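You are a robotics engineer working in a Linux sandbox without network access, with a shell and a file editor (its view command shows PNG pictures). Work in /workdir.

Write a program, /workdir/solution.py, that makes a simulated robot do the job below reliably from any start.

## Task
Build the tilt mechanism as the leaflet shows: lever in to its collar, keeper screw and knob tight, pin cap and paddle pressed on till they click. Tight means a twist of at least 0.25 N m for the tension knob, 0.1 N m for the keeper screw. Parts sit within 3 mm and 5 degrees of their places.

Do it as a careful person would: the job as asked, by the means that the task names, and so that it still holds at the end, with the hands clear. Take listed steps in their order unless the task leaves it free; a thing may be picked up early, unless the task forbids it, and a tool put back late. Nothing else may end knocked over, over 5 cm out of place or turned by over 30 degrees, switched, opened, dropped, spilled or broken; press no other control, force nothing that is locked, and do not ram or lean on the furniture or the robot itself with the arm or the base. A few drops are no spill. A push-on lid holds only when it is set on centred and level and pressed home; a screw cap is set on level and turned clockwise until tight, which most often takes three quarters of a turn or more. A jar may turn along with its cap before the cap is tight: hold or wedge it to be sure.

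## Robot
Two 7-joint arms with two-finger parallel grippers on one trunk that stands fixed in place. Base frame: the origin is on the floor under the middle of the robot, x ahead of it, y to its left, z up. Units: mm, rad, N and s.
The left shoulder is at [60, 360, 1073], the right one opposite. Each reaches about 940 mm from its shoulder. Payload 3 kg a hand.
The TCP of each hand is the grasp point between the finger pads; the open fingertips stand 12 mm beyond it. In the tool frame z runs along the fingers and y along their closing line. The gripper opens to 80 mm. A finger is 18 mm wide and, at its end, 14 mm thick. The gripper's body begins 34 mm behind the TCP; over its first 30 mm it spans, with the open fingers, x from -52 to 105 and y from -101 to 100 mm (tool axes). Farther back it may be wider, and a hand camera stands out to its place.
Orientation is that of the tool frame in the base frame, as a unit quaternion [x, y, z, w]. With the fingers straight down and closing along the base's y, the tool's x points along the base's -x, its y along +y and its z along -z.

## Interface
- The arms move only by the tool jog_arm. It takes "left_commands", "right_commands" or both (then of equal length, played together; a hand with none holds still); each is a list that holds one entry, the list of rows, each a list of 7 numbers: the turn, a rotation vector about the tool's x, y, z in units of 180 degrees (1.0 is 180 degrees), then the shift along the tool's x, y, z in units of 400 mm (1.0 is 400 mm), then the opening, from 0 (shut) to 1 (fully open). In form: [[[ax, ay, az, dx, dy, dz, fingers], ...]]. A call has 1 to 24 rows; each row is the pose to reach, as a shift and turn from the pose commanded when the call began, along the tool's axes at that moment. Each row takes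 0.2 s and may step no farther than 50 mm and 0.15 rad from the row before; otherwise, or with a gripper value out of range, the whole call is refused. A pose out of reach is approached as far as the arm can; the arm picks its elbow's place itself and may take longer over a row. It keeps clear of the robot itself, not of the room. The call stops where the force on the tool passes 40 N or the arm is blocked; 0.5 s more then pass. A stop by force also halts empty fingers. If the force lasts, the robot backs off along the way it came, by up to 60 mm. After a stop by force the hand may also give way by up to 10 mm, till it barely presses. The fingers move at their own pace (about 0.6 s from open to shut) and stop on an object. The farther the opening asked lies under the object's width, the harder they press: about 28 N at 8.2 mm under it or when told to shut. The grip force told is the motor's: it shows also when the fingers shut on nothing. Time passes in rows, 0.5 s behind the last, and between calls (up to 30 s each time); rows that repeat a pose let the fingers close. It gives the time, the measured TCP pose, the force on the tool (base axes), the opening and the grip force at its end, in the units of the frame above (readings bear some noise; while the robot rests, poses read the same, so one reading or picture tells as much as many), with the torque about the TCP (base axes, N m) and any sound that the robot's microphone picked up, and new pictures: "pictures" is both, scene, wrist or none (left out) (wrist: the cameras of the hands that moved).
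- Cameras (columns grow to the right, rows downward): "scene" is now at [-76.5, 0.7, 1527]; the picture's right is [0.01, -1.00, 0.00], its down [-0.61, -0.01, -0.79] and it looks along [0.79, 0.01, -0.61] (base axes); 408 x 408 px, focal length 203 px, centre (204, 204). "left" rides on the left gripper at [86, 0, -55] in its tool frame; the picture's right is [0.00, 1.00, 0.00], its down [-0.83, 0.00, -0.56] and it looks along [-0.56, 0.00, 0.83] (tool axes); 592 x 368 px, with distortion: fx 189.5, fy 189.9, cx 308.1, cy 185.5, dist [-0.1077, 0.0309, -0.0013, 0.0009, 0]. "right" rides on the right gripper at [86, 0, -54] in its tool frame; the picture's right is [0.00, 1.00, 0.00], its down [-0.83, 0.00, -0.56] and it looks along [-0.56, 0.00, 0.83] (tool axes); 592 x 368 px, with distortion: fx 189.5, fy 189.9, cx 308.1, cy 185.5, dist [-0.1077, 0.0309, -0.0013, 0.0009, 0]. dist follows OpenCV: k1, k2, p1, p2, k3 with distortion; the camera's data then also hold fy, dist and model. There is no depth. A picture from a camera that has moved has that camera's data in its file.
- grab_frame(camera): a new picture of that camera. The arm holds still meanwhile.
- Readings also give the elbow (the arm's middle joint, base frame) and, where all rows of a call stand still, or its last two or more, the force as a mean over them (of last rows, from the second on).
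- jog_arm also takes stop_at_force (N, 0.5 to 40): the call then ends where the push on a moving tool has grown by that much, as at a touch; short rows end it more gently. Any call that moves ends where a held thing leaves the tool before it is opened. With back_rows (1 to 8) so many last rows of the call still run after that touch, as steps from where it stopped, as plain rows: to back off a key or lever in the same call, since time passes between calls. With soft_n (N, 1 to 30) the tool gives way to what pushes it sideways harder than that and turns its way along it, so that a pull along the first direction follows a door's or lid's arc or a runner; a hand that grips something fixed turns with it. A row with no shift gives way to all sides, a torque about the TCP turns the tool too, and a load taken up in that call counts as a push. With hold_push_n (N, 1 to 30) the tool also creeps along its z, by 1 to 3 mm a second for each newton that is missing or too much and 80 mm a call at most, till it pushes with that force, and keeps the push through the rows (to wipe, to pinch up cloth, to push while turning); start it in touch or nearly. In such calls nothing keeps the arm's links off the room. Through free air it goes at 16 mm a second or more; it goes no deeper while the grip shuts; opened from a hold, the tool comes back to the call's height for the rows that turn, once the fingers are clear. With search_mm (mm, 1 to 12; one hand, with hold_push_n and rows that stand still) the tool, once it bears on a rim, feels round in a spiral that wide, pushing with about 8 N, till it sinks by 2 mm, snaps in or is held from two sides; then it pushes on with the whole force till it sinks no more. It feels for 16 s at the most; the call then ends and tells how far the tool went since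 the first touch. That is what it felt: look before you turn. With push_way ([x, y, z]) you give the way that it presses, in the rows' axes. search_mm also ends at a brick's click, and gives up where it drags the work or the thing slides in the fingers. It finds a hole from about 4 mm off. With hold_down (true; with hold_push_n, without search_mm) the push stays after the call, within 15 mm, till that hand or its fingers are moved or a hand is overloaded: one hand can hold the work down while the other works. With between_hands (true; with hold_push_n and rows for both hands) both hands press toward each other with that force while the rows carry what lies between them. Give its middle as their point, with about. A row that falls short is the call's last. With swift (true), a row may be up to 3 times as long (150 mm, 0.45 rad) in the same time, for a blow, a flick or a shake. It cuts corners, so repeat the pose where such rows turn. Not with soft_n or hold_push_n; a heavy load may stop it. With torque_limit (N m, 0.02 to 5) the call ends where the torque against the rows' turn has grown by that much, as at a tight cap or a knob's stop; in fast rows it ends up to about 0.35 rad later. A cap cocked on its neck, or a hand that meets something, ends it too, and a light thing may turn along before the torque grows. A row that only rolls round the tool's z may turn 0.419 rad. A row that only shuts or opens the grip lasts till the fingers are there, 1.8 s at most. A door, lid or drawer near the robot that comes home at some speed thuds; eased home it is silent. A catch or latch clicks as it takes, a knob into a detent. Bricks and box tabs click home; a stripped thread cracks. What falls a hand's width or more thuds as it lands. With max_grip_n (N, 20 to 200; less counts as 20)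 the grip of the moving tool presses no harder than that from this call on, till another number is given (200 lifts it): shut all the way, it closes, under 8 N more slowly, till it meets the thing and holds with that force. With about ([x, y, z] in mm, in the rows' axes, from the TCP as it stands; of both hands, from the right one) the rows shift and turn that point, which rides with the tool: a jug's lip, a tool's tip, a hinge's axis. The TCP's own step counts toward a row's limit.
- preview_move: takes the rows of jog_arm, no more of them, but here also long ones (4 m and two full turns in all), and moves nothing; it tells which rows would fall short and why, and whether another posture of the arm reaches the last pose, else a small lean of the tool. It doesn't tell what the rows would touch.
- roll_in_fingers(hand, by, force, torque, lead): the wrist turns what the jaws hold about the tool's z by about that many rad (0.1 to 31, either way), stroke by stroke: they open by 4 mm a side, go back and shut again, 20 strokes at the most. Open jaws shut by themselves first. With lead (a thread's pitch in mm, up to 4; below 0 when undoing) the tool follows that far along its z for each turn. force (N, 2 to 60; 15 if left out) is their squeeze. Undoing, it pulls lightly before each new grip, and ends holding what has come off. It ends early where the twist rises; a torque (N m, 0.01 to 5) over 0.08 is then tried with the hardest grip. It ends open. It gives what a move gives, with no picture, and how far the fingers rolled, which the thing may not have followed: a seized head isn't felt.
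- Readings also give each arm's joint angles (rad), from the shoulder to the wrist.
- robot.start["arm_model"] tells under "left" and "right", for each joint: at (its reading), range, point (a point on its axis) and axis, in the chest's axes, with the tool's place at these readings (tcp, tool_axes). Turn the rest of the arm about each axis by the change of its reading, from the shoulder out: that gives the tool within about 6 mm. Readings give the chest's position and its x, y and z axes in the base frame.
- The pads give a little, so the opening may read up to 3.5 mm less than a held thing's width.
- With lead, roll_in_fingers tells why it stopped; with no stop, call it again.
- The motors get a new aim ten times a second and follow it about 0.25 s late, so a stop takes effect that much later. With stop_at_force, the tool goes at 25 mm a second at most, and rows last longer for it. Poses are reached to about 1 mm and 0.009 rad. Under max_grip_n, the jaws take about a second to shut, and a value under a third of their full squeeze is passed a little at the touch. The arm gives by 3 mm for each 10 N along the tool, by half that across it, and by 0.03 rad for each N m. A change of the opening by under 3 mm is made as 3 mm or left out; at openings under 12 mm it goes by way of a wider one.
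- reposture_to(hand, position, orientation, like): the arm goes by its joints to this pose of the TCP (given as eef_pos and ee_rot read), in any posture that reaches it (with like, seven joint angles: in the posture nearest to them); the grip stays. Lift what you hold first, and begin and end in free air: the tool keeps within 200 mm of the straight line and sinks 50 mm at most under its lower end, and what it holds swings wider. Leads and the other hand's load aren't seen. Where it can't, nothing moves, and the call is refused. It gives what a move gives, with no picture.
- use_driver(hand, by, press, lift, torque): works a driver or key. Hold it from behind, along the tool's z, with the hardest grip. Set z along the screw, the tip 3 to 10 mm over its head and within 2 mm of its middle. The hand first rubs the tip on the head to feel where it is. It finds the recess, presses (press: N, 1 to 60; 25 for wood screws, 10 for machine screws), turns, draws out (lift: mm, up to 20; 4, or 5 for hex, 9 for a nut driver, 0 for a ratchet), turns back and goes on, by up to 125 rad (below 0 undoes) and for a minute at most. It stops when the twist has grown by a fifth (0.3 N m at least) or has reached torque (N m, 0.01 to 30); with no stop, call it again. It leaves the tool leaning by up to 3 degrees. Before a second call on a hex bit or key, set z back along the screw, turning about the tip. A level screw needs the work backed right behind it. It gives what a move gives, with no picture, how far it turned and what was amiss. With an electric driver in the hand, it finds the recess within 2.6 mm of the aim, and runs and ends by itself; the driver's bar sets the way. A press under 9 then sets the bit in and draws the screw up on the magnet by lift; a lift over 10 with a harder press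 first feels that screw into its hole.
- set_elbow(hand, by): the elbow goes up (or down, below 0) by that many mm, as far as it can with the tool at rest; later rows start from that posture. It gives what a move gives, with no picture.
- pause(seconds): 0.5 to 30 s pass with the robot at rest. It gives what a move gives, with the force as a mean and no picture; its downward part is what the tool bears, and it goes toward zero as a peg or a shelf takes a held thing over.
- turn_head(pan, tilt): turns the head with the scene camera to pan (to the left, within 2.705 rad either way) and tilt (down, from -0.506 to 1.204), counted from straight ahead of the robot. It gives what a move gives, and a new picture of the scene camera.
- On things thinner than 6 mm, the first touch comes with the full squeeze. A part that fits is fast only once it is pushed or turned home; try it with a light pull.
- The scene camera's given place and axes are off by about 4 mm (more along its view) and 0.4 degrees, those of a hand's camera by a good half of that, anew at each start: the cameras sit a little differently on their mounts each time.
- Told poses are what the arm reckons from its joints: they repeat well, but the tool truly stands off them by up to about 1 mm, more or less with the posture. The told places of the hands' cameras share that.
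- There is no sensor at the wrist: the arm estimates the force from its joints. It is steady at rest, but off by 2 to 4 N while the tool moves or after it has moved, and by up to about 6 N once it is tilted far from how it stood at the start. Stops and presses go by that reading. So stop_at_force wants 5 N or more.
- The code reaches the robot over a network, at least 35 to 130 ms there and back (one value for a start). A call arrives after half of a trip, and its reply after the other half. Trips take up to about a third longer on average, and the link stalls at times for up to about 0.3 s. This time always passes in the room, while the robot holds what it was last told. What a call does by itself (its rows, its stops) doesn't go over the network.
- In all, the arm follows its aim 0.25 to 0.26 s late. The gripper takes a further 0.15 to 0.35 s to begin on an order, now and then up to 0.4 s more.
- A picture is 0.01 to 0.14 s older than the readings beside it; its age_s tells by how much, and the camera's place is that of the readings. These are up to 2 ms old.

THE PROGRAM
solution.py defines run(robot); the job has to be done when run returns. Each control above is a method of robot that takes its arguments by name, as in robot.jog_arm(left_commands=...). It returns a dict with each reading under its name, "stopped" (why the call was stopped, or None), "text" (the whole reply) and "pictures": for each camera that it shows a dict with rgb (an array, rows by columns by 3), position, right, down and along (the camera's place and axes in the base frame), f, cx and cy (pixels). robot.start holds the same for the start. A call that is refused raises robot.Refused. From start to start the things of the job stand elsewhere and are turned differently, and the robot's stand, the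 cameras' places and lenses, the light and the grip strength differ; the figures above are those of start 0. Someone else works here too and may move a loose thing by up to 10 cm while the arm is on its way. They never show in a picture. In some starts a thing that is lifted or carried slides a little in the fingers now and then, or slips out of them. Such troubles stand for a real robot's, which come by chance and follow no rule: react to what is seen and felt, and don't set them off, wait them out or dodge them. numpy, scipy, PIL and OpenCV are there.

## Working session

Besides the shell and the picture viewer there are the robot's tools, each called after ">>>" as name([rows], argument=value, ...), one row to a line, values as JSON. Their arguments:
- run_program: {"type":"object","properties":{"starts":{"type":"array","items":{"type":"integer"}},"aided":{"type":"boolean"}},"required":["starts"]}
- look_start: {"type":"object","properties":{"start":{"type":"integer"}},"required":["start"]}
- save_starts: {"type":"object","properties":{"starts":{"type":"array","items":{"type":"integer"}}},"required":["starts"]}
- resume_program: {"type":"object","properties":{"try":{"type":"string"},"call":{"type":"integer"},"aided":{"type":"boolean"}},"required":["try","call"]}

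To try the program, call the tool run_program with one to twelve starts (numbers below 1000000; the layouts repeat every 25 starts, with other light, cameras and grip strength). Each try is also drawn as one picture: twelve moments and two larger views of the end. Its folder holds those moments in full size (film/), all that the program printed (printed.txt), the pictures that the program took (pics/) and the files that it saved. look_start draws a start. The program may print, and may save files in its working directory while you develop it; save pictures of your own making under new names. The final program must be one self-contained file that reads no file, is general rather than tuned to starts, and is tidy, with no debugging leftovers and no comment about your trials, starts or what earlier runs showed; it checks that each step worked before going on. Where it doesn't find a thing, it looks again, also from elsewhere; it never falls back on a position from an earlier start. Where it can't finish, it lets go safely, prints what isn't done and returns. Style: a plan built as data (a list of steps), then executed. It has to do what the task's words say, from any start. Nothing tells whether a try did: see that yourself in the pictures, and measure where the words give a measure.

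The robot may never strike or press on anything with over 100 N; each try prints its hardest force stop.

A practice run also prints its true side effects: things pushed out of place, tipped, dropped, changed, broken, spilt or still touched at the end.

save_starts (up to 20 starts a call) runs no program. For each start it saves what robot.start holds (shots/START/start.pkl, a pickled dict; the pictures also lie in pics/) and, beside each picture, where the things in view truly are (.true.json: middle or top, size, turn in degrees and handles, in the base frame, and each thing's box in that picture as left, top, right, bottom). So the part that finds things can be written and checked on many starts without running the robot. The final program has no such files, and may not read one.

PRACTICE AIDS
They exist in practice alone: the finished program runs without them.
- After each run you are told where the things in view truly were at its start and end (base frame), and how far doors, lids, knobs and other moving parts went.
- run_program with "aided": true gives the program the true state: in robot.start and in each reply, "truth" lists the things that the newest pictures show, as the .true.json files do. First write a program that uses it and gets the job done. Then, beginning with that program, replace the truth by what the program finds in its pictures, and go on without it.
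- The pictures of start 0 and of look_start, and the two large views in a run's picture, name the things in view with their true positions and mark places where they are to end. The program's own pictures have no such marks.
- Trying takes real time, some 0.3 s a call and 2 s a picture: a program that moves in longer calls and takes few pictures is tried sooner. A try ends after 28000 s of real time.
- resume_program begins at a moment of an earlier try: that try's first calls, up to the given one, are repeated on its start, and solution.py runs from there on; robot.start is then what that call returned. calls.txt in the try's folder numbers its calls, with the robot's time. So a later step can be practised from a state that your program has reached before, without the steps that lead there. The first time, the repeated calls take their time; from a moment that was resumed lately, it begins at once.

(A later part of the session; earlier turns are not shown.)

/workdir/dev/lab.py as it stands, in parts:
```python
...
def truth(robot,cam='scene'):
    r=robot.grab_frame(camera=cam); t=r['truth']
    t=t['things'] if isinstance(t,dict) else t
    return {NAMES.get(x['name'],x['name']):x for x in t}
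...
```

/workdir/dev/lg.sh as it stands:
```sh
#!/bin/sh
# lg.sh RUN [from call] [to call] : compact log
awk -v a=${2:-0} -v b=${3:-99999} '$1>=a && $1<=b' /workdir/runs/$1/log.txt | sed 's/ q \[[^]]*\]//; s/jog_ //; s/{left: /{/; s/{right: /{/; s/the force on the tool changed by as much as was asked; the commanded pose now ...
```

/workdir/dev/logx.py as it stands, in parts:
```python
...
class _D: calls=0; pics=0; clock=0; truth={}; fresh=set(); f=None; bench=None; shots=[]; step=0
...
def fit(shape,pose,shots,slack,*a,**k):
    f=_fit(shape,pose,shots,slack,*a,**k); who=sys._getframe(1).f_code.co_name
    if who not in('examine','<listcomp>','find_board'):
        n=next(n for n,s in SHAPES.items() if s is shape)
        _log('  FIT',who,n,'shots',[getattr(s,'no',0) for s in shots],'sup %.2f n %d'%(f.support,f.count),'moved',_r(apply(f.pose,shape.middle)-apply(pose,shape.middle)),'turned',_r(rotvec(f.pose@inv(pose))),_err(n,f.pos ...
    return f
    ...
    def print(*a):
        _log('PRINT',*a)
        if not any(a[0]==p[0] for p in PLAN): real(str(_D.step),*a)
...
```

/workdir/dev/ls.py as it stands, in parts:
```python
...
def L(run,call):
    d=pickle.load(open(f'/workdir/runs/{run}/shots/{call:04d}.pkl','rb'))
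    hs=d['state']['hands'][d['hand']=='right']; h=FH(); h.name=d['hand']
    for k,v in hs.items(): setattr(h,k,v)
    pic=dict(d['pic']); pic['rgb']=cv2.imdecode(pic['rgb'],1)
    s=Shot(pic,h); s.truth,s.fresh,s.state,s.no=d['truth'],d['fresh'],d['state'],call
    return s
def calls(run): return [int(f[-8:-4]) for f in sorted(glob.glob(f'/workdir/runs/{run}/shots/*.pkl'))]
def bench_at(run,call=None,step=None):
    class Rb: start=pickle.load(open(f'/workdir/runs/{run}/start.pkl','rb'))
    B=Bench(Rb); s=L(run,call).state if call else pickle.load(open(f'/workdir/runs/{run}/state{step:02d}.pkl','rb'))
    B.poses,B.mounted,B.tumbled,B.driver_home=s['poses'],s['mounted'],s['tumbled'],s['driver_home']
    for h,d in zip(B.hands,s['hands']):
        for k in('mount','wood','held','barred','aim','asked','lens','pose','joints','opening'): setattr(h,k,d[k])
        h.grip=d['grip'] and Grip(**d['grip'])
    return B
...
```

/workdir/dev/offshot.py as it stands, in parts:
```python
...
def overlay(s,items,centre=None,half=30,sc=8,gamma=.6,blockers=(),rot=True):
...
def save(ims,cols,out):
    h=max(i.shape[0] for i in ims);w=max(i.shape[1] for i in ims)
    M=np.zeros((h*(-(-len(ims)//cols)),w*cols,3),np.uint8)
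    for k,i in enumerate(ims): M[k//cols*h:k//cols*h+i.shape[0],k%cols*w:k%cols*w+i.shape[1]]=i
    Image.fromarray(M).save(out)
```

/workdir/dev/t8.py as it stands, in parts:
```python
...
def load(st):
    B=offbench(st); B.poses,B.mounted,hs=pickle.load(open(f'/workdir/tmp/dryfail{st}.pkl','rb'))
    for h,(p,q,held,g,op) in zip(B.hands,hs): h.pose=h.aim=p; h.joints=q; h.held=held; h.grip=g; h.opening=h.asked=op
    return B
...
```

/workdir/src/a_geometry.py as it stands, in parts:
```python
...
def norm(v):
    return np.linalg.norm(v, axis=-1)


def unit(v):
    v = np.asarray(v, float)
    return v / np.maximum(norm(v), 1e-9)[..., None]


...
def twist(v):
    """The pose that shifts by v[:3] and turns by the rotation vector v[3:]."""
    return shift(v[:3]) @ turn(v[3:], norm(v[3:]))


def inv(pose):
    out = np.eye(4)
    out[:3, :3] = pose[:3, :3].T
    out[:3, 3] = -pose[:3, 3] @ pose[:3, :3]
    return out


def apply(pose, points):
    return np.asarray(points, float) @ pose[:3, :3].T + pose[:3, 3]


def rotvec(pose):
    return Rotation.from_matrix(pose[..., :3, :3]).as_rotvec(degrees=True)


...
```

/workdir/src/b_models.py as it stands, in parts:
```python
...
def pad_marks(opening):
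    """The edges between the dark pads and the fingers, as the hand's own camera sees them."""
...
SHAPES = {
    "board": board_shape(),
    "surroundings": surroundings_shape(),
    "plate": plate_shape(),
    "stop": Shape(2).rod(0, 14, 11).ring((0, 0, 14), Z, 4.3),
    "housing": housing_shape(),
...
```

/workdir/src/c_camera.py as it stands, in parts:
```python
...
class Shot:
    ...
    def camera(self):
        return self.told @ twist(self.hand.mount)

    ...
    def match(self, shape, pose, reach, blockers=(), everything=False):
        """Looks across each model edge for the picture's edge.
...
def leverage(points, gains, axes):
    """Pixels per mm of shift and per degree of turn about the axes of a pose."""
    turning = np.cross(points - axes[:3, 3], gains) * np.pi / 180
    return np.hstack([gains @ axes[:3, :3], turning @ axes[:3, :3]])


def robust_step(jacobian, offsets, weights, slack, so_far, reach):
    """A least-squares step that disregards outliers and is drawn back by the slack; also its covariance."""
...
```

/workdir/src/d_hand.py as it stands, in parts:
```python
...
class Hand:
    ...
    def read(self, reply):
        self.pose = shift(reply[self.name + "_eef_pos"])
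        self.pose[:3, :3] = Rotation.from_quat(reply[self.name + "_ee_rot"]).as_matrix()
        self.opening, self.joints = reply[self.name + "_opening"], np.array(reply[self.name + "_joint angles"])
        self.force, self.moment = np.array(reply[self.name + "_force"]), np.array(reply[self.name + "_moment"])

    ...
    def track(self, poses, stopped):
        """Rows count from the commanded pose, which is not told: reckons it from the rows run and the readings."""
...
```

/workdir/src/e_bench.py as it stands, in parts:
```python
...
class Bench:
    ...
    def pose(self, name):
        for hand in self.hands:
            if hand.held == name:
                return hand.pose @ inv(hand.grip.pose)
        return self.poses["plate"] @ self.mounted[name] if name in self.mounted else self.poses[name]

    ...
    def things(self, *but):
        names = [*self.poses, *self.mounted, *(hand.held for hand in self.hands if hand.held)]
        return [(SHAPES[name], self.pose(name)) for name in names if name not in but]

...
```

```bash
cd /workdir && export OMP_NUM_THREADS=1 && cat > /tmp/a.py <<'E'
exec(open('dev/ls.py').read())
rows=pickle.load(open('tmp/evplate.pkl','rb'))
for R in ('028_start1','028_start6','028_start3'):
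    a=sorted([r for h in (True,False) for r in rows['free',h] if r[0]==R],key=lambda r:r[1]); b={r[1]:r for h in (True,False) for r in rows['-1/.15',h] if r[0]==R}
    for r in a:
        s=L(R,r[1]); P=s.state['poses']['plate']; t=s.truth['plate']['centre']
        print(R[4:],r[1],s.hand.name[0],(s.hand.held or '-')[:6].ljust(6),'eye',np.round(apply(inv(P),s.camera[:3,3])).astype(int),'prior',P[:2,3]-t[:2],'free',np.array(r[2:4]),'%.2f'%r[4],r[5],'fix',np.array(b[r[1]][2:4]),'%.2f'%b[r[1]][4],t[:2])
E
python3 /tmp/a.py
```

```text
start1 73 l stop   eye [-52  78 141] prior [-0.7  0.5] free [-0.5  0.7] 0.50 620 fix [-0.7  0.6] 0.41 [688.0, 173.0]
start1 82 l -      eye [-87  76 179] prior [-0.5  0.7] free [-0.7  0.4] 0.49 731 fix [-0.7  0.6] 0.48 [688.0, 173.0]
start1 97 l housin eye [-20 -83 210] prior [-0.7  0.4] free [-0.6  0.4] 0.52 469 fix [-0.6  0.4] 0.52 [688.0, 173.0]
start1 105 l -      eye [-91  18 219] prior [-0.6  0.4] free [-1.2  0.2] 0.53 685 fix [-1.3  0.3] 0.53 [688.0, 173.0]
start1 121 l pin    eye [  6  79 130] prior [-1.2  0.2] free [-0.6  0. ] 0.50 278 fix [ 0.3 -0.4] 0.41 [688.0, 173.0]
start1 130 l -      eye [-72  46 181] prior [-0.6  0. ] free [-1.1  0.3] 0.58 597 fix [-1.1  0.3] 0.58 [688.0, 173.0]
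start1 134 r -      eye [-129  -24  241] prior [-1.1  0.3] free [ 0.1 -0.5] 0.68 738 fix [ 0.2 -0.5] 0.66 [688.0, 173.0]
start1 174 r cap    eye [  9 -82 145] prior [ 0.1 -0.5] free [-0.  -1.6] 0.55 564 fix [ 1.3 -1.6] 0.34 [688.0, 173.0]
start1 196 r -      eye [-92 -58 194] prior [-0.  -1.6] free [-0.1 -0.4] 0.61 642 fix [-0.1 -0.1] 0.55 [688.0, 173.0]
start1 200 l -      eye [-129  -25  238] prior [-0.1 -0.4] free [-0.9  0.6] 0.60 731 fix [-1.   0.6] 0.58 [688.0, 173.0]
start1 228 l spring eye [159  25 156] prior [-0.9  0.6] free [-0.8  0.2] 0.57 476 fix [-0.8  0.2] 0.57 [688.0, 173.0]
start1 241 l -      eye [ 18 -61 163] prior [-0.8  0.2] free [-1.3  0.1] 0.55 365 fix [-0.6  0.3] 0.54 [688.0, 173.0]
start1 257 l sleeve eye [148  22 180] prior [-1.3  0.1] free [-0.5  0.2] 0.54 362 fix [-0.6  0.4] 0.51 [688.0, 173.0]
start1 265 l -      eye [ -4  38 163] prior [-0.5  0.2] free [-0.6  0.2] 0.56 308 fix [-0.7  0.2] 0.56 [688.0, 173.0]
start1 280 l washer eye [-17   0 156] prior [-0.6  0.2] free [-1.5  0.4] 0.74 231 fix [-1.2  0.2] 0.72 [688.0, 173.0]
start1 287 l -      eye [  1 -40 184] prior [-1.4  0.4] free [-1.5  0.4] 0.60 360 fix [-0.8  0.4] 0.60 [688.0, 173.0]
start1 320 l knob   eye [-18   1 177] prior [-1.5  0.4] free [-1.4  0.6] 0.68 250 fix [-1.2  0.5] 0.67 [688.0, 173.0]
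start1 330 l -      eye [ 91  78 214] prior [-1.4  0.6] free [-1.1  0.6] 0.55 428 fix [-1.   0.7] 0.54 [688.0, 173.0]
start1 333 r -      eye [-128  -24  239] prior [-1.1  0.6] free [ 0.3 -0.3] 0.69 670 fix [ 0.4 -0.3] 0.67 [688.0, 173.0]
start1 347 r lever  eye [ -72 -248  110] prior [ 0.3 -0.3] free [-0.5  0. ] 0.56 155 fix [0.3 1.2] 0.51 [688.0, 173.0]
start1 355 r -      eye [-169  -49  240] prior [-0.4 -0.2] free [0.2 0. ] 0.68 606 fix [0.5 0.2] 0.65 [688.0, 173.0]
start1 370 r keeper eye [ -49 -141  142] prior [0.2 0. ] free [ 0.3 -0.9] 0.45 460 fix [-0.5 -0.1] 0.34 [688.0, 173.0]
start1 377 r -      eye [ -87 -124  183] prior [ 0.3 -0.9] free [ 0.4 -0.1] 0.61 522 fix [0.4 0.3] 0.53 [688.0, 173.0]
start1 393 r screw  eye [-114  -59  181] prior [ 0.4 -0.1] free [ 0.3 -0.4] 0.57 345 fix [ 0.3 -0.6] 0.42 [688.0, 173.0]
start1 401 r -      eye [-125 -104  176] prior [ 0.3 -0.4] free [3.  1.7] 0.50 547 fix [2.9 1.4] 0.43 [688.0, 173.0]
start1 428 l screwd eye [-165  -37  351] prior [3.  1.7] free [ 3.8 -1.2] 0.17 617 fix [ 4. -1.] 0.17 [688.0, 173.0]
start1 430 l screwd eye [-166  -38  343] prior [3.  1.7] free [ 3.8 -1.5] 0.18 601 fix [ 3.8 -1.3] 0.17 [688.0, 173.0]
start1 435 l screwd eye [-166  -37  348] prior [3.  1.7] free [ 3.4 -1.3] 0.19 601 fix [ 3.6 -1.1] 0.20 [688.0, 173.0]
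start1 437 l screwd eye [-167  -36  341] prior [3.  1.7] free [ 3.4 -0.9] 0.20 618 fix [ 3.6 -0.8] 0.20 [688.0, 173.0]
start1 442 l screwd eye [-166  -35  347] prior [3.  1.7] free [ 3.5 -0.8] 0.20 621 fix [ 3.8 -0.8] 0.20 [688.0, 173.0]
start1 444 l screwd eye [-168  -37  341] prior [3.  1.7] free [ 3.4 -1.1] 0.18 605 fix [ 3.6 -1. ] 0.19 [688.0, 173.0]
start1 449 l screwd eye [-167  -36  348] prior [3.  1.7] free [ 3.5 -0.5] 0.19 619 fix [ 3.7 -0.4] 0.20 [688.0, 173.0]
start1 451 l screwd eye [-167  -35  342] prior [3.  1.7] free [ 3.5 -0.8] 0.20 618 fix [ 3.6 -0.6] 0.20 [688.0, 173.0]
start1 456 l screwd eye [-168  -36  348] prior [3.  1.7] free [ 3.4 -0.5] 0.20 622 fix [ 3.2 -0.3] 0.20 [688.0, 173.0]
start1 458 l screwd eye [-166  -35  343] prior [3.  1.7] free [ 2.7 -0.3] 0.21 628 fix [ 3.4 -0.4] 0.21 [688.0, 173.0]
start6 95 l stop   eye [-50  80 140] prior [-0.1 -0.4] free [ 0.5 -0.4] 0.53 633 fix [-0.2 -0.5] 0.37 [689.0, 105.0]
start6 104 l -      eye [-85  79 178] prior [ 0.5 -0.4] free [ 0.4 -0.4] 0.56 726 fix [ 0.3 -0.7] 0.53 [689.0, 105.0]
start6 119 l housin eye [-24 -86 210] prior [ 0.4 -0.4] free [-0.2 -0.6] 0.55 545 fix [-0.2 -0.1] 0.51 [689.0, 105.0]
start6 127 l -      eye [-92  22 219] prior [-0.2 -0.6] free [-0.1 -0.1] 0.68 693 fix [-0.1 -0.2] 0.66 [689.0, 105.0]
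start6 144 l pin    eye [-23  92 134] prior [-0.1 -0.1] free [-0.7 -0.2] 0.48 395 fix [ 0.9 -0.6] 0.42 [689.0, 105.0]
start6 153 l -      eye [-72  50 181] prior [-0.7 -0.2] free [-0.  -0.1] 0.65 599 fix [-0.1 -0.2] 0.59 [689.0, 105.0]
start6 157 r -      eye [-131  -25  236] prior [-0.  -0.1] free [-0.   0.8] 0.55 728 fix [-0.   0.8] 0.55 [689.0, 105.0]
start6 179 r cap    eye [  4 -79 144] prior [-0.   0.8] free [ 0.4 -0. ] 0.49 564 fix [0.5 0.2] 0.28 [689.0, 105.0]
start6 200 r -      eye [-94 -61 189] prior [ 0.4 -0. ] free [0.2 0.9] 0.47 638 fix [0.4 1.1] 0.43 [689.0, 105.0]
start6 204 l -      eye [-132  -21  238] prior [0.2 0.9] free [-0.  -0.4] 0.69 745 fix [ 0.  -0.4] 0.68 [689.0, 105.0]
start6 220 l spring eye [ -7  45 180] prior [-0.  -0.4] free [-0.5  0.2] 0.61 385 fix [ 0.5 -0.6] 0.50 [689.0, 105.0]
start6 230 l -      eye [ 13 -60 163] prior [-0.4  0.2] free [-0.6  0.3] 0.58 381 fix [0.  0.2] 0.55 [689.0, 105.0]
start6 250 l sleeve eye [160  22 156] prior [-0.6  0.3] free [-0.3 -0.7] 0.62 437 fix [-0.6 -0.6] 0.55 [689.0, 105.0]
start6 258 l -      eye [ -4  43 164] prior [-0.3 -0.7] free [-0.2  0.3] 0.62 321 fix [ 0.5 -0.1] 0.51 [689.0, 105.0]
start6 273 l washer eye [-17  24 154] prior [-0.2  0.3] free [-0.4  0.3] 0.74 234 fix [0.4 0.6] 0.59 [689.0, 105.0]
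start6 280 l -      eye [ -4 -38 184] prior [-0.4  0.3] free [-0.7  0. ] 0.65 361 fix [-0.   0.1] 0.64 [689.0, 105.0]
start6 294 l -      eye [-132  -21  237] prior [-0.7  0. ] free [-0.2 -0.4] 0.68 690 fix [-0.1 -0.4] 0.67 [689.0, 105.0]
start6 310 l -      eye [-132  -21  238] prior [-0.2 -0.4] free [ 0.1 -0.3] 0.69 681 fix [ 0.2 -0.3] 0.68 [689.0, 105.0]
start6 382 l -      eye [-132  -22  237] prior [ 0.1 -0.3] free [-0.2 -0.5] 0.69 687 fix [-0.1 -0.5] 0.68 [689.0, 105.0]
start6 421 l knob   eye [-17  25 177] prior [-0.2 -0.5] free [-0.5  0.3] 0.73 280 fix [ 0.2 -0.3] 0.58 [689.0, 105.0]
start6 431 l -      eye [ 98  77 214] prior [-0.5  0.3] free [ 0.2 -0.6] 0.62 406 fix [ 0.  -0.9] 0.62 [689.0, 105.0]
start6 434 r -      eye [-134  -26  236] prior [ 0.2 -0.6] free [0.5 0.6] 0.50 666 fix [0.6 0.7] 0.50 [689.0, 105.0]
start6 448 r lever  eye [ -68 -250  107] prior [0.5 0.6] free [0.2 1.2] 0.60 169 fix [0.3 1.2] 0.59 [689.0, 105.0]
start6 456 r -      eye [-173  -50  237] prior [0.2 1.1] free [0.8 1.2] 0.45 623 fix [0.8 1.2] 0.45 [689.0, 105.0]
start6 472 r keeper eye [ -46 -140  140] prior [0.8 1.2] free [1.6 0.9] 0.41 461 fix [2.2 0.2] 0.32 [689.0, 105.0]
start6 479 r -      eye [ -33 -125  182] prior [1.6 1. ] free [4.4 0.4] 0.22 525 fix [0.6 0.9] 0.21 [689.0, 105.0]
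start6 534 r -      eye [-131  -26  237] prior [1.2 0.3] free [0.  0.2] 0.51 621 fix [-0.   0.2] 0.49 [689.0, 105.0]
start6 625 r -      eye [-131  -26  236] prior [0.  0.2] free [-0.1  0.5] 0.50 594 fix [-0.2  0.4] 0.47 [689.0, 105.0]
start6 712 r -      eye [-130  -27  237] prior [-0.1  0.5] free [0.  0.3] 0.49 621 fix [-0.   0.3] 0.46 [689.0, 105.0]
start6 824 r -      eye [-131  -26  237] prior [0.  0.3] free [0.1 0.4] 0.51 597 fix [0.1 0.4] 0.50 [689.0, 105.0]
start3 75 l stop   eye [-54  79 142] prior [-0.1 -1.7] free [ 0.5 -1.3] 0.56 630 fix [-0. -2.] 0.40 [693.0, 59.0]
start3 84 l -      eye [-88  79 179] prior [ 0.5 -1.3] free [ 0.4 -1.6] 0.57 735 fix [ 0.3 -2.1] 0.54 [693.0, 59.0]
start3 99 l housin eye [-21 -87 209] prior [ 0.4 -1.6] free [ 0.8 -0.7] 0.56 538 fix [ 0.8 -0.7] 0.54 [693.0, 59.0]
start3 108 l -      eye [-94  18 219] prior [ 0.8 -0.7] free [ 0.4 -1.7] 0.69 691 fix [ 0.4 -1.8] 0.68 [693.0, 59.0]
start3 148 l pin    eye [  6 109 145] prior [ 0.4 -1.7] free [ 1.4 -0.9] 0.62 501 fix [ 1.4 -1.1] 0.55 [693.0, 59.0]
start3 159 l -      eye [-86  17 180] prior [ 1.4 -0.9] free [ 0.5 -1.6] 0.73 615 fix [ 0.6 -1.7] 0.66 [693.0, 59.0]
start3 163 r -      eye [-132  -25  240] prior [ 0.5 -1.6] free [ 0.5 -0.3] 0.59 727 fix [ 0.4 -0.3] 0.58 [693.0, 59.0]
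start3 188 r cap    eye [  6 -80 145] prior [ 0.5 -0.3] free [-0.8 -0.7] 0.49 557 fix [-0.8 -0.7] 0.49 [693.0, 59.0]
start3 207 r -      eye [-94 -61 191] prior [-0.8  0.3] free [0.2 1. ] 0.52 638 fix [0.4 1.1] 0.50 [693.0, 58.0]
start3 211 l -      eye [-132  -26  238] prior [0.2 1. ] free [ 0.6 -0.9] 0.67 752 fix [ 0.7 -0.9] 0.67 [693.0, 58.0]
start3 227 l -      eye [-132  -27  237] prior [ 0.6 -0.9] free [ 0.8 -0.8] 0.69 730 fix [ 0.9 -0.7] 0.69 [693.0, 58.0]
start3 251 l spring eye [ -8 -43 180] prior [ 0.8 -0.8] free [ 0.5 -0.4] 0.63 342 fix [ 1.2 -0.3] 0.62 [693.0, 58.0]
start3 265 l -      eye [ 15 -64 163] prior [ 0.5 -0.4] free [ 0.5 -0.1] 0.58 370 fix [ 1.  -0.1] 0.52 [693.0, 58.0]
start3 282 l sleeve eye [-19  48 155] prior [ 0.5 -0.1] free [ 0.1 -0.2] 0.74 219 fix [ 1.  -0.5] 0.49 [693.0, 58.0]
start3 291 l -      eye [ -6  40 165] prior [ 0.1 -0.2] free [-0.1 -0.3] 0.74 323 fix [ 0.7 -0.6] 0.55 [693.0, 58.0]
start3 306 l washer eye [-18  21 154] prior [-0.1 -0.3] free [ 0.  -0.2] 0.76 234 fix [ 1.1 -0.6] 0.52 [693.0, 58.0]
start3 313 l -      eye [ -2 -42 184] prior [ 0.  -0.2] free [ 0.3 -0.3] 0.63 367 fix [ 0.7 -0.2] 0.64 [693.0, 58.0]
start3 328 l knob   eye [-18  22 176] prior [ 0.3 -0.3] free [-0.3 -0.3] 0.77 262 fix [ 0.3 -0.1] 0.64 [693.0, 58.0]
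start3 339 l -      eye [-17 -16 221] prior [-1.3 -1.3] free [-0.2 -1.3] 0.67 298 fix [ 0.2 -1.3] 0.65 [694.0, 59.0]
start3 345 l -      eye [-132  -25  238] prior [-0.4 -1.3] free [-0.1 -1.2] 0.70 661 fix [-0.  -1.1] 0.69 [694.0, 59.0]
start3 410 l -      eye [-132  -27  237] prior [-0.1 -1.2] free [-0.4 -2.3] 0.64 707 fix [-0.3 -2.2] 0.61 [694.0, 59.0]
start3 468 l -      eye [-132  -27  237] prior [-0.4 -2.3] free [-0.  -2.1] 0.64 686 fix [ 0.2 -2.1] 0.51 [694.0, 59.0]
start3 480 l -      eye [-132  -25  236] prior [-0.  -2.1] free [-2.2 -1.5] 0.67 682 fix [-2.1 -2.4] 0.38 [694.0, 59.0]
```

```bash
cd /workdir && export OMP_NUM_THREADS=1 && cat > /tmp/a.py <<'E'
exec(open('dev/ls.py').read())
ims=[]
for R,c,good in (('028_start1',401,None),('028_start6',479,None),('028_start6',472,None),('028_start1',428,(688.-.8,173.4)),('028_start1',430,(687.2,173.4)),('028_start3',480,None)):
    s=L(R,c); B=bench_at(R,c); P=B.poses['plate'].copy(); t=s.truth['plate']['centre']
    if good: P[:2,3]=good
    blockers=B.things('plate',*B.mounted)+[(SHAPES[n],P@q) for n,q in B.mounted.items()]
    for re_ in ((4,3,2,1.5),(2,1.5,1.5),(2.5,2,1.5,1.5),(1.5,1.5,1.5)):
        f=fit(SHAPES['plate'],P,[s],(2,2,1,0,0,1),re_,blockers,P)
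        print(R,c,re_,f.pose[:3,3]-(*t[:2],749),'%.2f %d'%(f.support,f.count),f.spread[:3].round(2).tolist())
    if c in (401,479): ims.append(overlay(s,[(SHAPES['plate'],f.pose)],centre=apply(P,(-40,-20,30)),half=135,sc=3,blockers=blockers))
save(ims,2,'tmp/v.png')
E
python3 /tmp/a.py
```

```text
028_start1 401 (4, 3, 2, 1.5) [ 3.   1.7 -3. ] 0.50 547 [0.12, 0.13, 0.27]
028_start1 401 (2, 1.5, 1.5) [ 2.7  1.7 -2.7] 0.45 547 [0.12, 0.13, 0.28]
028_start1 401 (2.5, 2, 1.5, 1.5) [ 3.   1.7 -2.9] 0.50 548 [0.12, 0.12, 0.27]
028_start1 401 (1.5, 1.5, 1.5) [ 2.6  1.7 -2.6] 0.41 555 [0.13, 0.13, 0.31]
028_start6 479 (4, 3, 2, 1.5) [ 4.4  0.4 -1.6] 0.22 525 [0.4, 0.16, 0.42]
028_start6 479 (2, 1.5, 1.5) [ 2.   0.7 -1. ] 0.19 539 [0.5, 0.17, 0.46]
028_start6 479 (2.5, 2, 1.5, 1.5) [ 2.   0.7 -0.9] 0.19 540 [0.5, 0.17, 0.46]
028_start6 479 (1.5, 1.5, 1.5) [ 1.6  0.6 -0.6] 0.19 540 [0.45, 0.16, 0.45]
028_start6 472 (4, 3, 2, 1.5) [ 1.6  0.9 -2. ] 0.41 461 [0.14, 0.12, 0.14]
028_start6 472 (2, 1.5, 1.5) [ 1.6  0.9 -2. ] 0.41 461 [0.14, 0.12, 0.14]
028_start6 472 (2.5, 2, 1.5, 1.5) [ 1.6  1.  -2. ] 0.41 461 [0.14, 0.12, 0.14]
028_start6 472 (1.5, 1.5, 1.5) [ 1.6  1.  -2. ] 0.41 461 [0.14, 0.12, 0.14]
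028_start1 428 (4, 3, 2, 1.5) [ 2.1 -0.9  0.2] 0.17 633 [0.41, 0.31, 0.79]
028_start1 428 (2, 1.5, 1.5) [-1.8 -0.1  0. ] 0.17 640 [0.42, 0.29, 0.72]
028_start1 428 (2.5, 2, 1.5, 1.5) [-1.6  0.1  0.1] 0.17 638 [0.47, 0.29, 0.71]
028_start1 428 (1.5, 1.5, 1.5) [-1.9 -0.1  0.1] 0.18 642 [0.41, 0.28, 0.71]
028_start1 430 (4, 3, 2, 1.5) [ 1.5 -1.3  0.1] 0.17 634 [0.48, 0.3, 0.78]
028_start1 430 (2, 1.5, 1.5) [-1.7 -0.5 -0.1] 0.18 630 [0.48, 0.28, 0.7]
028_start1 430 (2.5, 2, 1.5, 1.5) [-1.2 -0.4 -0.2] 0.18 639 [0.49, 0.28, 0.7]
028_start1 430 (1.5, 1.5, 1.5) [-1.8 -0.5 -0.1] 0.18 634 [0.47, 0.27, 0.69]
028_start3 480 (4, 3, 2, 1.5) [-2.2 -1.5  3.2] 0.67 682 [0.11, 0.1, 0.22]
028_start3 480 (2, 1.5, 1.5) [-2.2 -1.5  3.2] 0.67 682 [0.11, 0.1, 0.22]
028_start3 480 (2.5, 2, 1.5, 1.5) [-2.2 -1.5  3.2] 0.67 682 [0.11, 0.1, 0.22]
028_start3 480 (1.5, 1.5, 1.5) [-2.2 -1.5  3.2] 0.67 682 [0.11, 0.1, 0.22]
```

View /workdir/tmp/v.png

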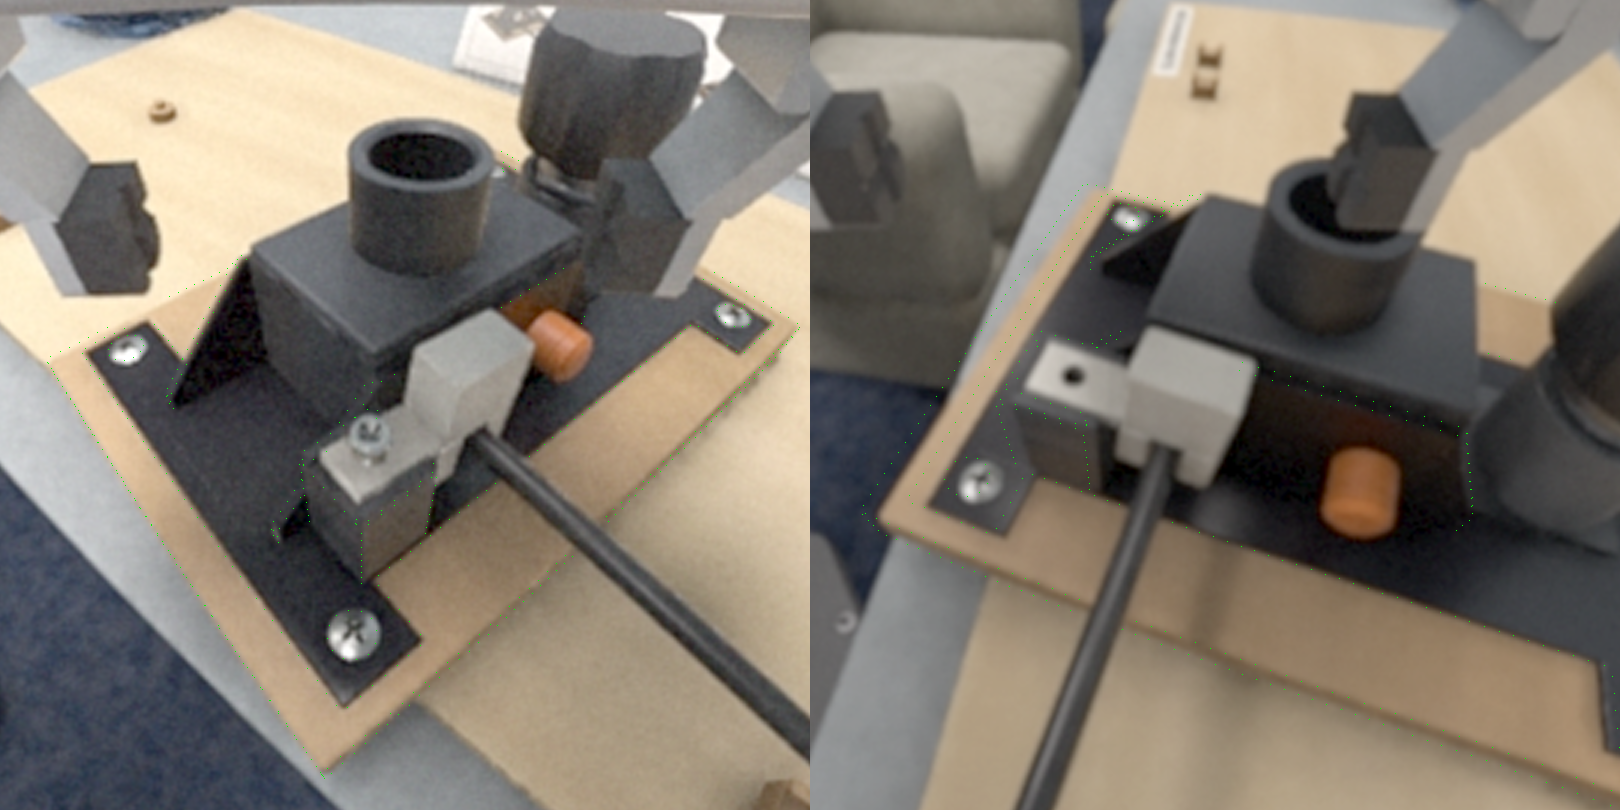

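```bash
cd /workdir && export OMP_NUM_THREADS=1 && cat > /tmp/a.py <<'E'
exec(open('dev/ls.py').read())
np.set_printoptions(precision=2)
for R,c in (('028_start1',401),('028_start6',479),('028_start3',480),('028_start3',468),('028_start1',377),('028_start1',428),('028_start6',456)):
    d=pickle.load(open(f'runs/{R}/shots/{c:04d}.pkl','rb')); s=L(R,c)
    print(R,c,{k:v for k,v in d['pic'].items() if k in('age_s','position','right')},(s.told@inv(s.hand.lens)-s.tool)[:3,3],(s.tool-s.hand.aim)[:3,3])
    os.system(f'sh dev/lg.sh {R} {c-2} {c-1} | cut -c1-150')
D=[]
for f in glob.glob('runs/028_*/track.txt'):
    for l in open(f):
        c,h,st,held,last,err,rot,F,doubt,moved=json.loads(l)
        if not st and norm(np.array(F))<4.5 and norm(np.array(err))<6: D.append((norm(np.array(last)),np.dot(err,unit(last)),norm(np.array(err)),norm(np.array(rot)),*err))
D=np.array(D)
for a,b in((0,1),(1,3),(3,6),(6,12),(12,20),(20,30),(30,50)):
    k=(D[:,0]>=a)&(D[:,0]<b)
    if k.any(): print(a,b,k.sum(),'along %.2f sd %.2f  |err| %.2f rot %.2f'%(D[k,1].mean(),D[k,1].std(),D[k,2].mean(),D[k,3].mean()),D[k,4:].mean(0),D[k,4:].std(0))
E
python3 /tmp/a.py
```

```text
399 904.8 r {5} p [612.7,148.8,867.7] z [0,0,-1.0] F [-0.9,2.3,-2.2] op 17.5 view>travel>follow
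400 906.4 r {3} p [612.8,148.7,867.5] z [0,0,-1.0] F [-0.8,2.2,-1.9] op 80.1 view>travel>fingers
477 1064.3 r {5,saf: 12} p [620.4,74.1,876.7] z [0,0,-1.0] F [-0.5,-0.7,-1.1] op 33.6 view>travel>follow
478 1066.5 r {3} p [620.4,74.1,876.8] z [0,0,-1.0] F [-0.4,-0.8,-1.0] op 79.4 view>travel>fingers
478 1018.7 l LOOK confirm>views>view
 478 1018.7 EXAM knob sup 0.04 n 137 err[91.1,430.8,-74.2] tilt 0
 478 1018.7 SEARCH knob 0.26 err[115.8,419.2,-71.9] tilt 0 | 0.05 err[87.4,408.7,-78.4] tilt 0 cpu 0.6
 478 1018.7 CONFIRM knob True err[115.8,419.2,-73.3] tilt 0 z [0.02,1.0,0.0]
 478 1018.7 TROUBLE there is no way to take the knob screw_on_knob>bring>fetch
 478 1018.7 PRINT trouble: there is no way to take the knob
479 1024.1 l {16} p [645.4,58.1,931.5] z [0,0,-1.0] F [-0.6,1.7,-0.4] op 79.9 view>travel>follow
466 996.7 r {8} p [469.2,-419.8,1039.4] z [0.01,0,-1.0] F [3.2,-1.4,1.0] op 79.6 park>travel>follow
467 1000.3 l {14} p [645.5,56.9,932.0] z [0,0,-1.0] F [0.9,1.4,0.6] op 79.9 view>travel>follow
375 854.2 r {5} p [622.3,140.6,875.4] z [0,0,-1.0] F [0.4,1.2,-0.8] op 33.2 view>travel>follow
376 856.0 r {3} p [622.4,140.5,875.5] z [0,0,-1.0] F [0.6,1.4,-1.1] op 80.1 view>travel>fingers
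 426 951.0 l LOOK drive_screw>take_driver
 426 951.0 FIT check_load screwdriver shots [426] sup 0.31 n 84 moved [-0.8,-1.5,0.2] turned [-0.5,0.4,-0.4] err[-0.8,-1.0,1.2] tilt 43
427 956.1 l {21} p [605.6,142.9,1037.4] z [0.01,-0.02,-1.0] F [-0.4,-1.6,-1.1] op 33.3 approach>travel>follow
454 1022.4 r {17} p [592.2,59.8,932.5] z [0,0,-1.0] F [0.2,0.1,-1.1] op 15.4 view>travel>follow
455 1024.4 r {3} p [592.2,59.8,932.3] z [0,0,-1.0] F [0.3,0.1,-1.2] op 79.9 view>travel>fingers
028_start1 401 {'position': array([547.2,  93.4, 921.7]), 'right': array([-0.64,  0.77, -0.  ]), 'age_s': 0.027} [-0.08 -0.43  0.05] [0.27 0.17 0.06]
028_start6 479 {'position': array([635.2, -10. , 930.7]), 'right': array([-0.98, -0.17, -0.  ]), 'age_s': 0.038} [ 0.71  0.29 -0.32] [-0.43  0.18 -0.16]
028_start3 480 {'position': array([559.9,  58.1, 986.2]), 'right': array([ 0.,  1., -0.]), 'age_s': 0.081} [0.21 0.34 0.09] [-0.33  0.32 -0.1 ]
028_start3 468 {'position': array([560.1,  56.1, 986.1]), 'right': array([-0.,  1., -0.]), 'age_s': 0.097} [ 0.55  0.02 -0.11] [-0.07 -0.15  0.05]
028_start1 377 {'position': array([579.7,  65.4, 929.7]), 'right': array([-0.87,  0.5 ,  0.  ]), 'age_s': 0.045} [-0.08 -1.    0.09] [ 0.13 -0.05  0.01]
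028_start1 428 {'position': array([ 524.4,  170.8, 1090.5]), 'right': array([ 0.31,  0.95, -0.01]), 'age_s': 0.022} [ 0.35 -0.38  0.  ] [-0.12  0.2   0.05]
028_start6 456 {'position': array([511.8,  89.2, 987. ]), 'right': array([0.34, 0.94, 0.  ]), 'age_s': 0.023} [-0.31  0.05  0.08] [ 0.08 -0.11  0.09]
0 1 174 along -0.05 sd 0.36  |err| 0.76 rot 0.27 [ 0.13 -0.08  0.02] [0.67 0.58 0.43]
1 3 235 along -0.02 sd 0.47  |err| 0.59 rot 0.26 [ 0.03 -0.01  0.06] [0.34 0.36 0.46]
3 6 527 along -0.04 sd 0.41  |err| 0.62 rot 0.25 [-0.01  0.02 -0.04] [0.36 0.42 0.41]
6 12 236 along -0.04 sd 0.42  |err| 0.67 rot 0.26 [-0.02 -0.03  0.04] [0.4  0.43 0.45]
12 20 257 along 0.01 sd 0.47  |err| 0.66 rot 0.25 [ 0.01  0.   -0.05] [0.39 0.37 0.48]
20 30 377 along -0.00 sd 0.49  |err| 0.88 rot 0.29 [-0.06  0.04 -0.03] [0.58 0.57 0.62]
30 50 70 along -0.10 sd 0.47  |err| 0.75 rot 0.27 [-0.1  -0.05 -0.11] [0.36 0.5  0.53]
```

```bash
cd /workdir && export OMP_NUM_THREADS=1 && cat > /tmp/a.py <<'E'
exec(open('dev/ls.py').read())
np.set_printoptions(precision=2)
for R,cs in (('028_start1',(355,377,401,403,405)),('028_start6',(456,479,486,489,534)),('028_start3',(410,468,480,482))):
  for c in cs:
    if c not in calls(R): continue
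    s=L(R,c); d=pickle.load(open(f'runs/{R}/shots/{c:04d}.pkl','rb'))['pic']
    tool=s.told@inv(s.hand.lens); delta=np.zeros(6)
    for reach in (4,3,2,1.5):
        p,g,o,w=s.match(pad_marks(s.opening),tool@twist(delta),reach,everything=True)
        st,_=robust_step(leverage(p,g,s.camera),o,w,(5,5,5,0,0,0),np.zeros(6),reach)
        delta[:3]+=tool[:3,:3].T@s.camera[:3,:3]@st[:3]
    B=bench_at(R,c); P=B.poses['plate']; t=s.truth['plate']['centre']
    blockers=B.things('plate',*B.mounted)+[(SHAPES[n],P@q) for n,q in B.mounted.items()]
    f=fit(SHAPES['plate'],P,[s],(5,5,5,1,1,1),(8,6,4,3,2,1.5),blockers,P)
    print(R,c,'f',d['f'],d['fy'],d['cx'],d['cy'],'pads',delta[:3],'plate',f.pose[:3,3]-(*t[:2],749),rotvec(f.pose@inv(P)),'%.2f'%f.support,t,s.truth['plate']['tilt'])
E
python3 /tmp/a.py
```

```text
028_start1 355 f 189.5 189.9 308.1 185.5 pads [-0.46  0.2  -0.41] plate [0.11 0.04 0.  ] [-0.05  0.08  0.36] 0.68 [688.0, 173.0, 790.0] 0
028_start1 377 f 189.5 189.9 308.1 185.5 pads [-0.34  0.17 -0.38] plate [0.41 0.04 0.14] [ 0.11 -0.09  0.22] 0.61 [688.0, 173.0, 790.0] 0
028_start1 401 f 189.5 189.9 308.1 185.5 pads [-0.38  0.19 -0.42] plate [ 3.09  1.7  -3.71] [-0.36  0.12  0.  ] 0.54 [688.0, 173.0, 790.0] 0
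028_start1 403 f 189.5 189.9 308.1 185.5 pads [-0.45  0.22 -0.4 ] plate [-8.88  7.76  1.77] [0.12 0.08 0.04] 0.73 [688.0, 173.0, 790.0] 0
028_start1 405 f 189.5 189.9 308.1 185.5 pads [-0.44  0.18 -0.41] plate [-6.17 10.29 -4.01] [-0.09 -1.93 -0.36] 0.53 [688.0, 173.0, 790.0] 0
028_start6 456 f 189.5 189.9 308.1 185.5 pads [ 0.39  0.56 -0.41] plate [ 0.89  1.27 -1.22] [-0.02  0.21  0.16] 0.46 [689.0, 105.0, 790.0] 0
028_start6 479 f 189.5 189.9 308.1 185.5 pads [ 0.39  0.58 -0.29] plate [ 4.19  2.29 -8.75] [-0.15  0.62 -0.15] 0.40 [689.0, 105.0, 790.0] 0
028_start6 486 f 189.5 189.9 308.1 185.5 pads [ 0.38  0.57 -0.32] plate [ 0.98  0.65 -0.22] [-0.01  0.32  0.02] 0.46 [689.0, 105.0, 790.0] 0
028_start6 489 f 189.5 189.9 308.1 185.5 pads [ 0.33  0.59 -0.31] plate [1.19 0.44 1.15] [ 0.02  0.17 -0.05] 0.61 [689.0, 105.0, 790.0] 0
028_start6 534 f 189.5 189.9 308.1 185.5 pads [ 0.35  0.58 -0.34] plate [-0.    0.27 -0.56] [0.08 0.24 0.03] 0.52 [689.0, 105.0, 790.0] 0
028_start3 410 f 189.5 189.9 308.1 185.5 pads [ 0.13 -0.51 -0.13] plate [-0.47 -2.3   0.03] [-0.31  0.03 -0.11] 0.65 [694.0, 59.0, 790.0] 0
028_start3 468 f 189.5 189.9 308.1 185.5 pads [ 0.12 -0.52 -0.14] plate [-0.05 -2.19  0.9 ] [-0.33  0.05  0.04] 0.66 [694.0, 59.0, 790.0] 0
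028_start3 480 f 189.5 189.9 308.1 185.5 pads [ 0.14 -0.52 -0.14] plate [-2.39 -1.63  3.7 ] [-0.34  0.16  0.05] 0.69 [694.0, 59.0, 790.0] 0
028_start3 482 f 189.5 189.9 308.1 185.5 pads [ 0.09 -0.52 -0.15] plate [-2.2  -1.52  0.06] [-0. -0. -0.] 0.00 [694.0, 59.0, 790.0] 0
```

```bash
cd /workdir && export OMP_NUM_THREADS=1 && cat > /tmp/a.py <<'E'
exec(open('dev/ls.py').read())
np.set_printoptions(precision=2)
ims=[]
for R,c in (('028_start1',401),('028_start1',403),('028_start6',479),('028_start6',486)):
    s=L(R,c); B=bench_at(R,c); P=B.poses['plate'].copy(); t=s.truth['plate']['centre']; P[:2,3]=t[:2]
    print(s.camera[:3,3],s.tool[:3,3],s.hand.joints)
    things=[(SHAPES['plate'],P)]+[(SHAPES[n],B.pose(n)) for n in B.poses if n not in('plate','surroundings')]
    im=overlay(s,things,sc=1.4*2,gamma=.8); ims.append(im)
save(ims[:1]+ims[2:3],1,'tmp/v.png')
E
python3 /tmp/a.py
```

```text
[546.72  95.44 923.63] [612.8 148.7 867.5] [ 0.92  0.89 -0.26  1.26  0.23  1.01 -0.06]
[ 710.25 -135.52  947.82] [ 794.7 -136.9  891.1] [ 0.56  0.97 -0.44  1.11  0.39  1.14  0.13]
[636.48 -10.48 929.6 ] [620.4  74.1 876.8] [ 0.4   0.74  0.33  1.53 -0.27  0.92 -0.94]
[567.15  50.28 944.87] [635.3  75.9 875. ] [ 0.57  0.91  0.09  1.16 -0.02  1.28  0.29]
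```

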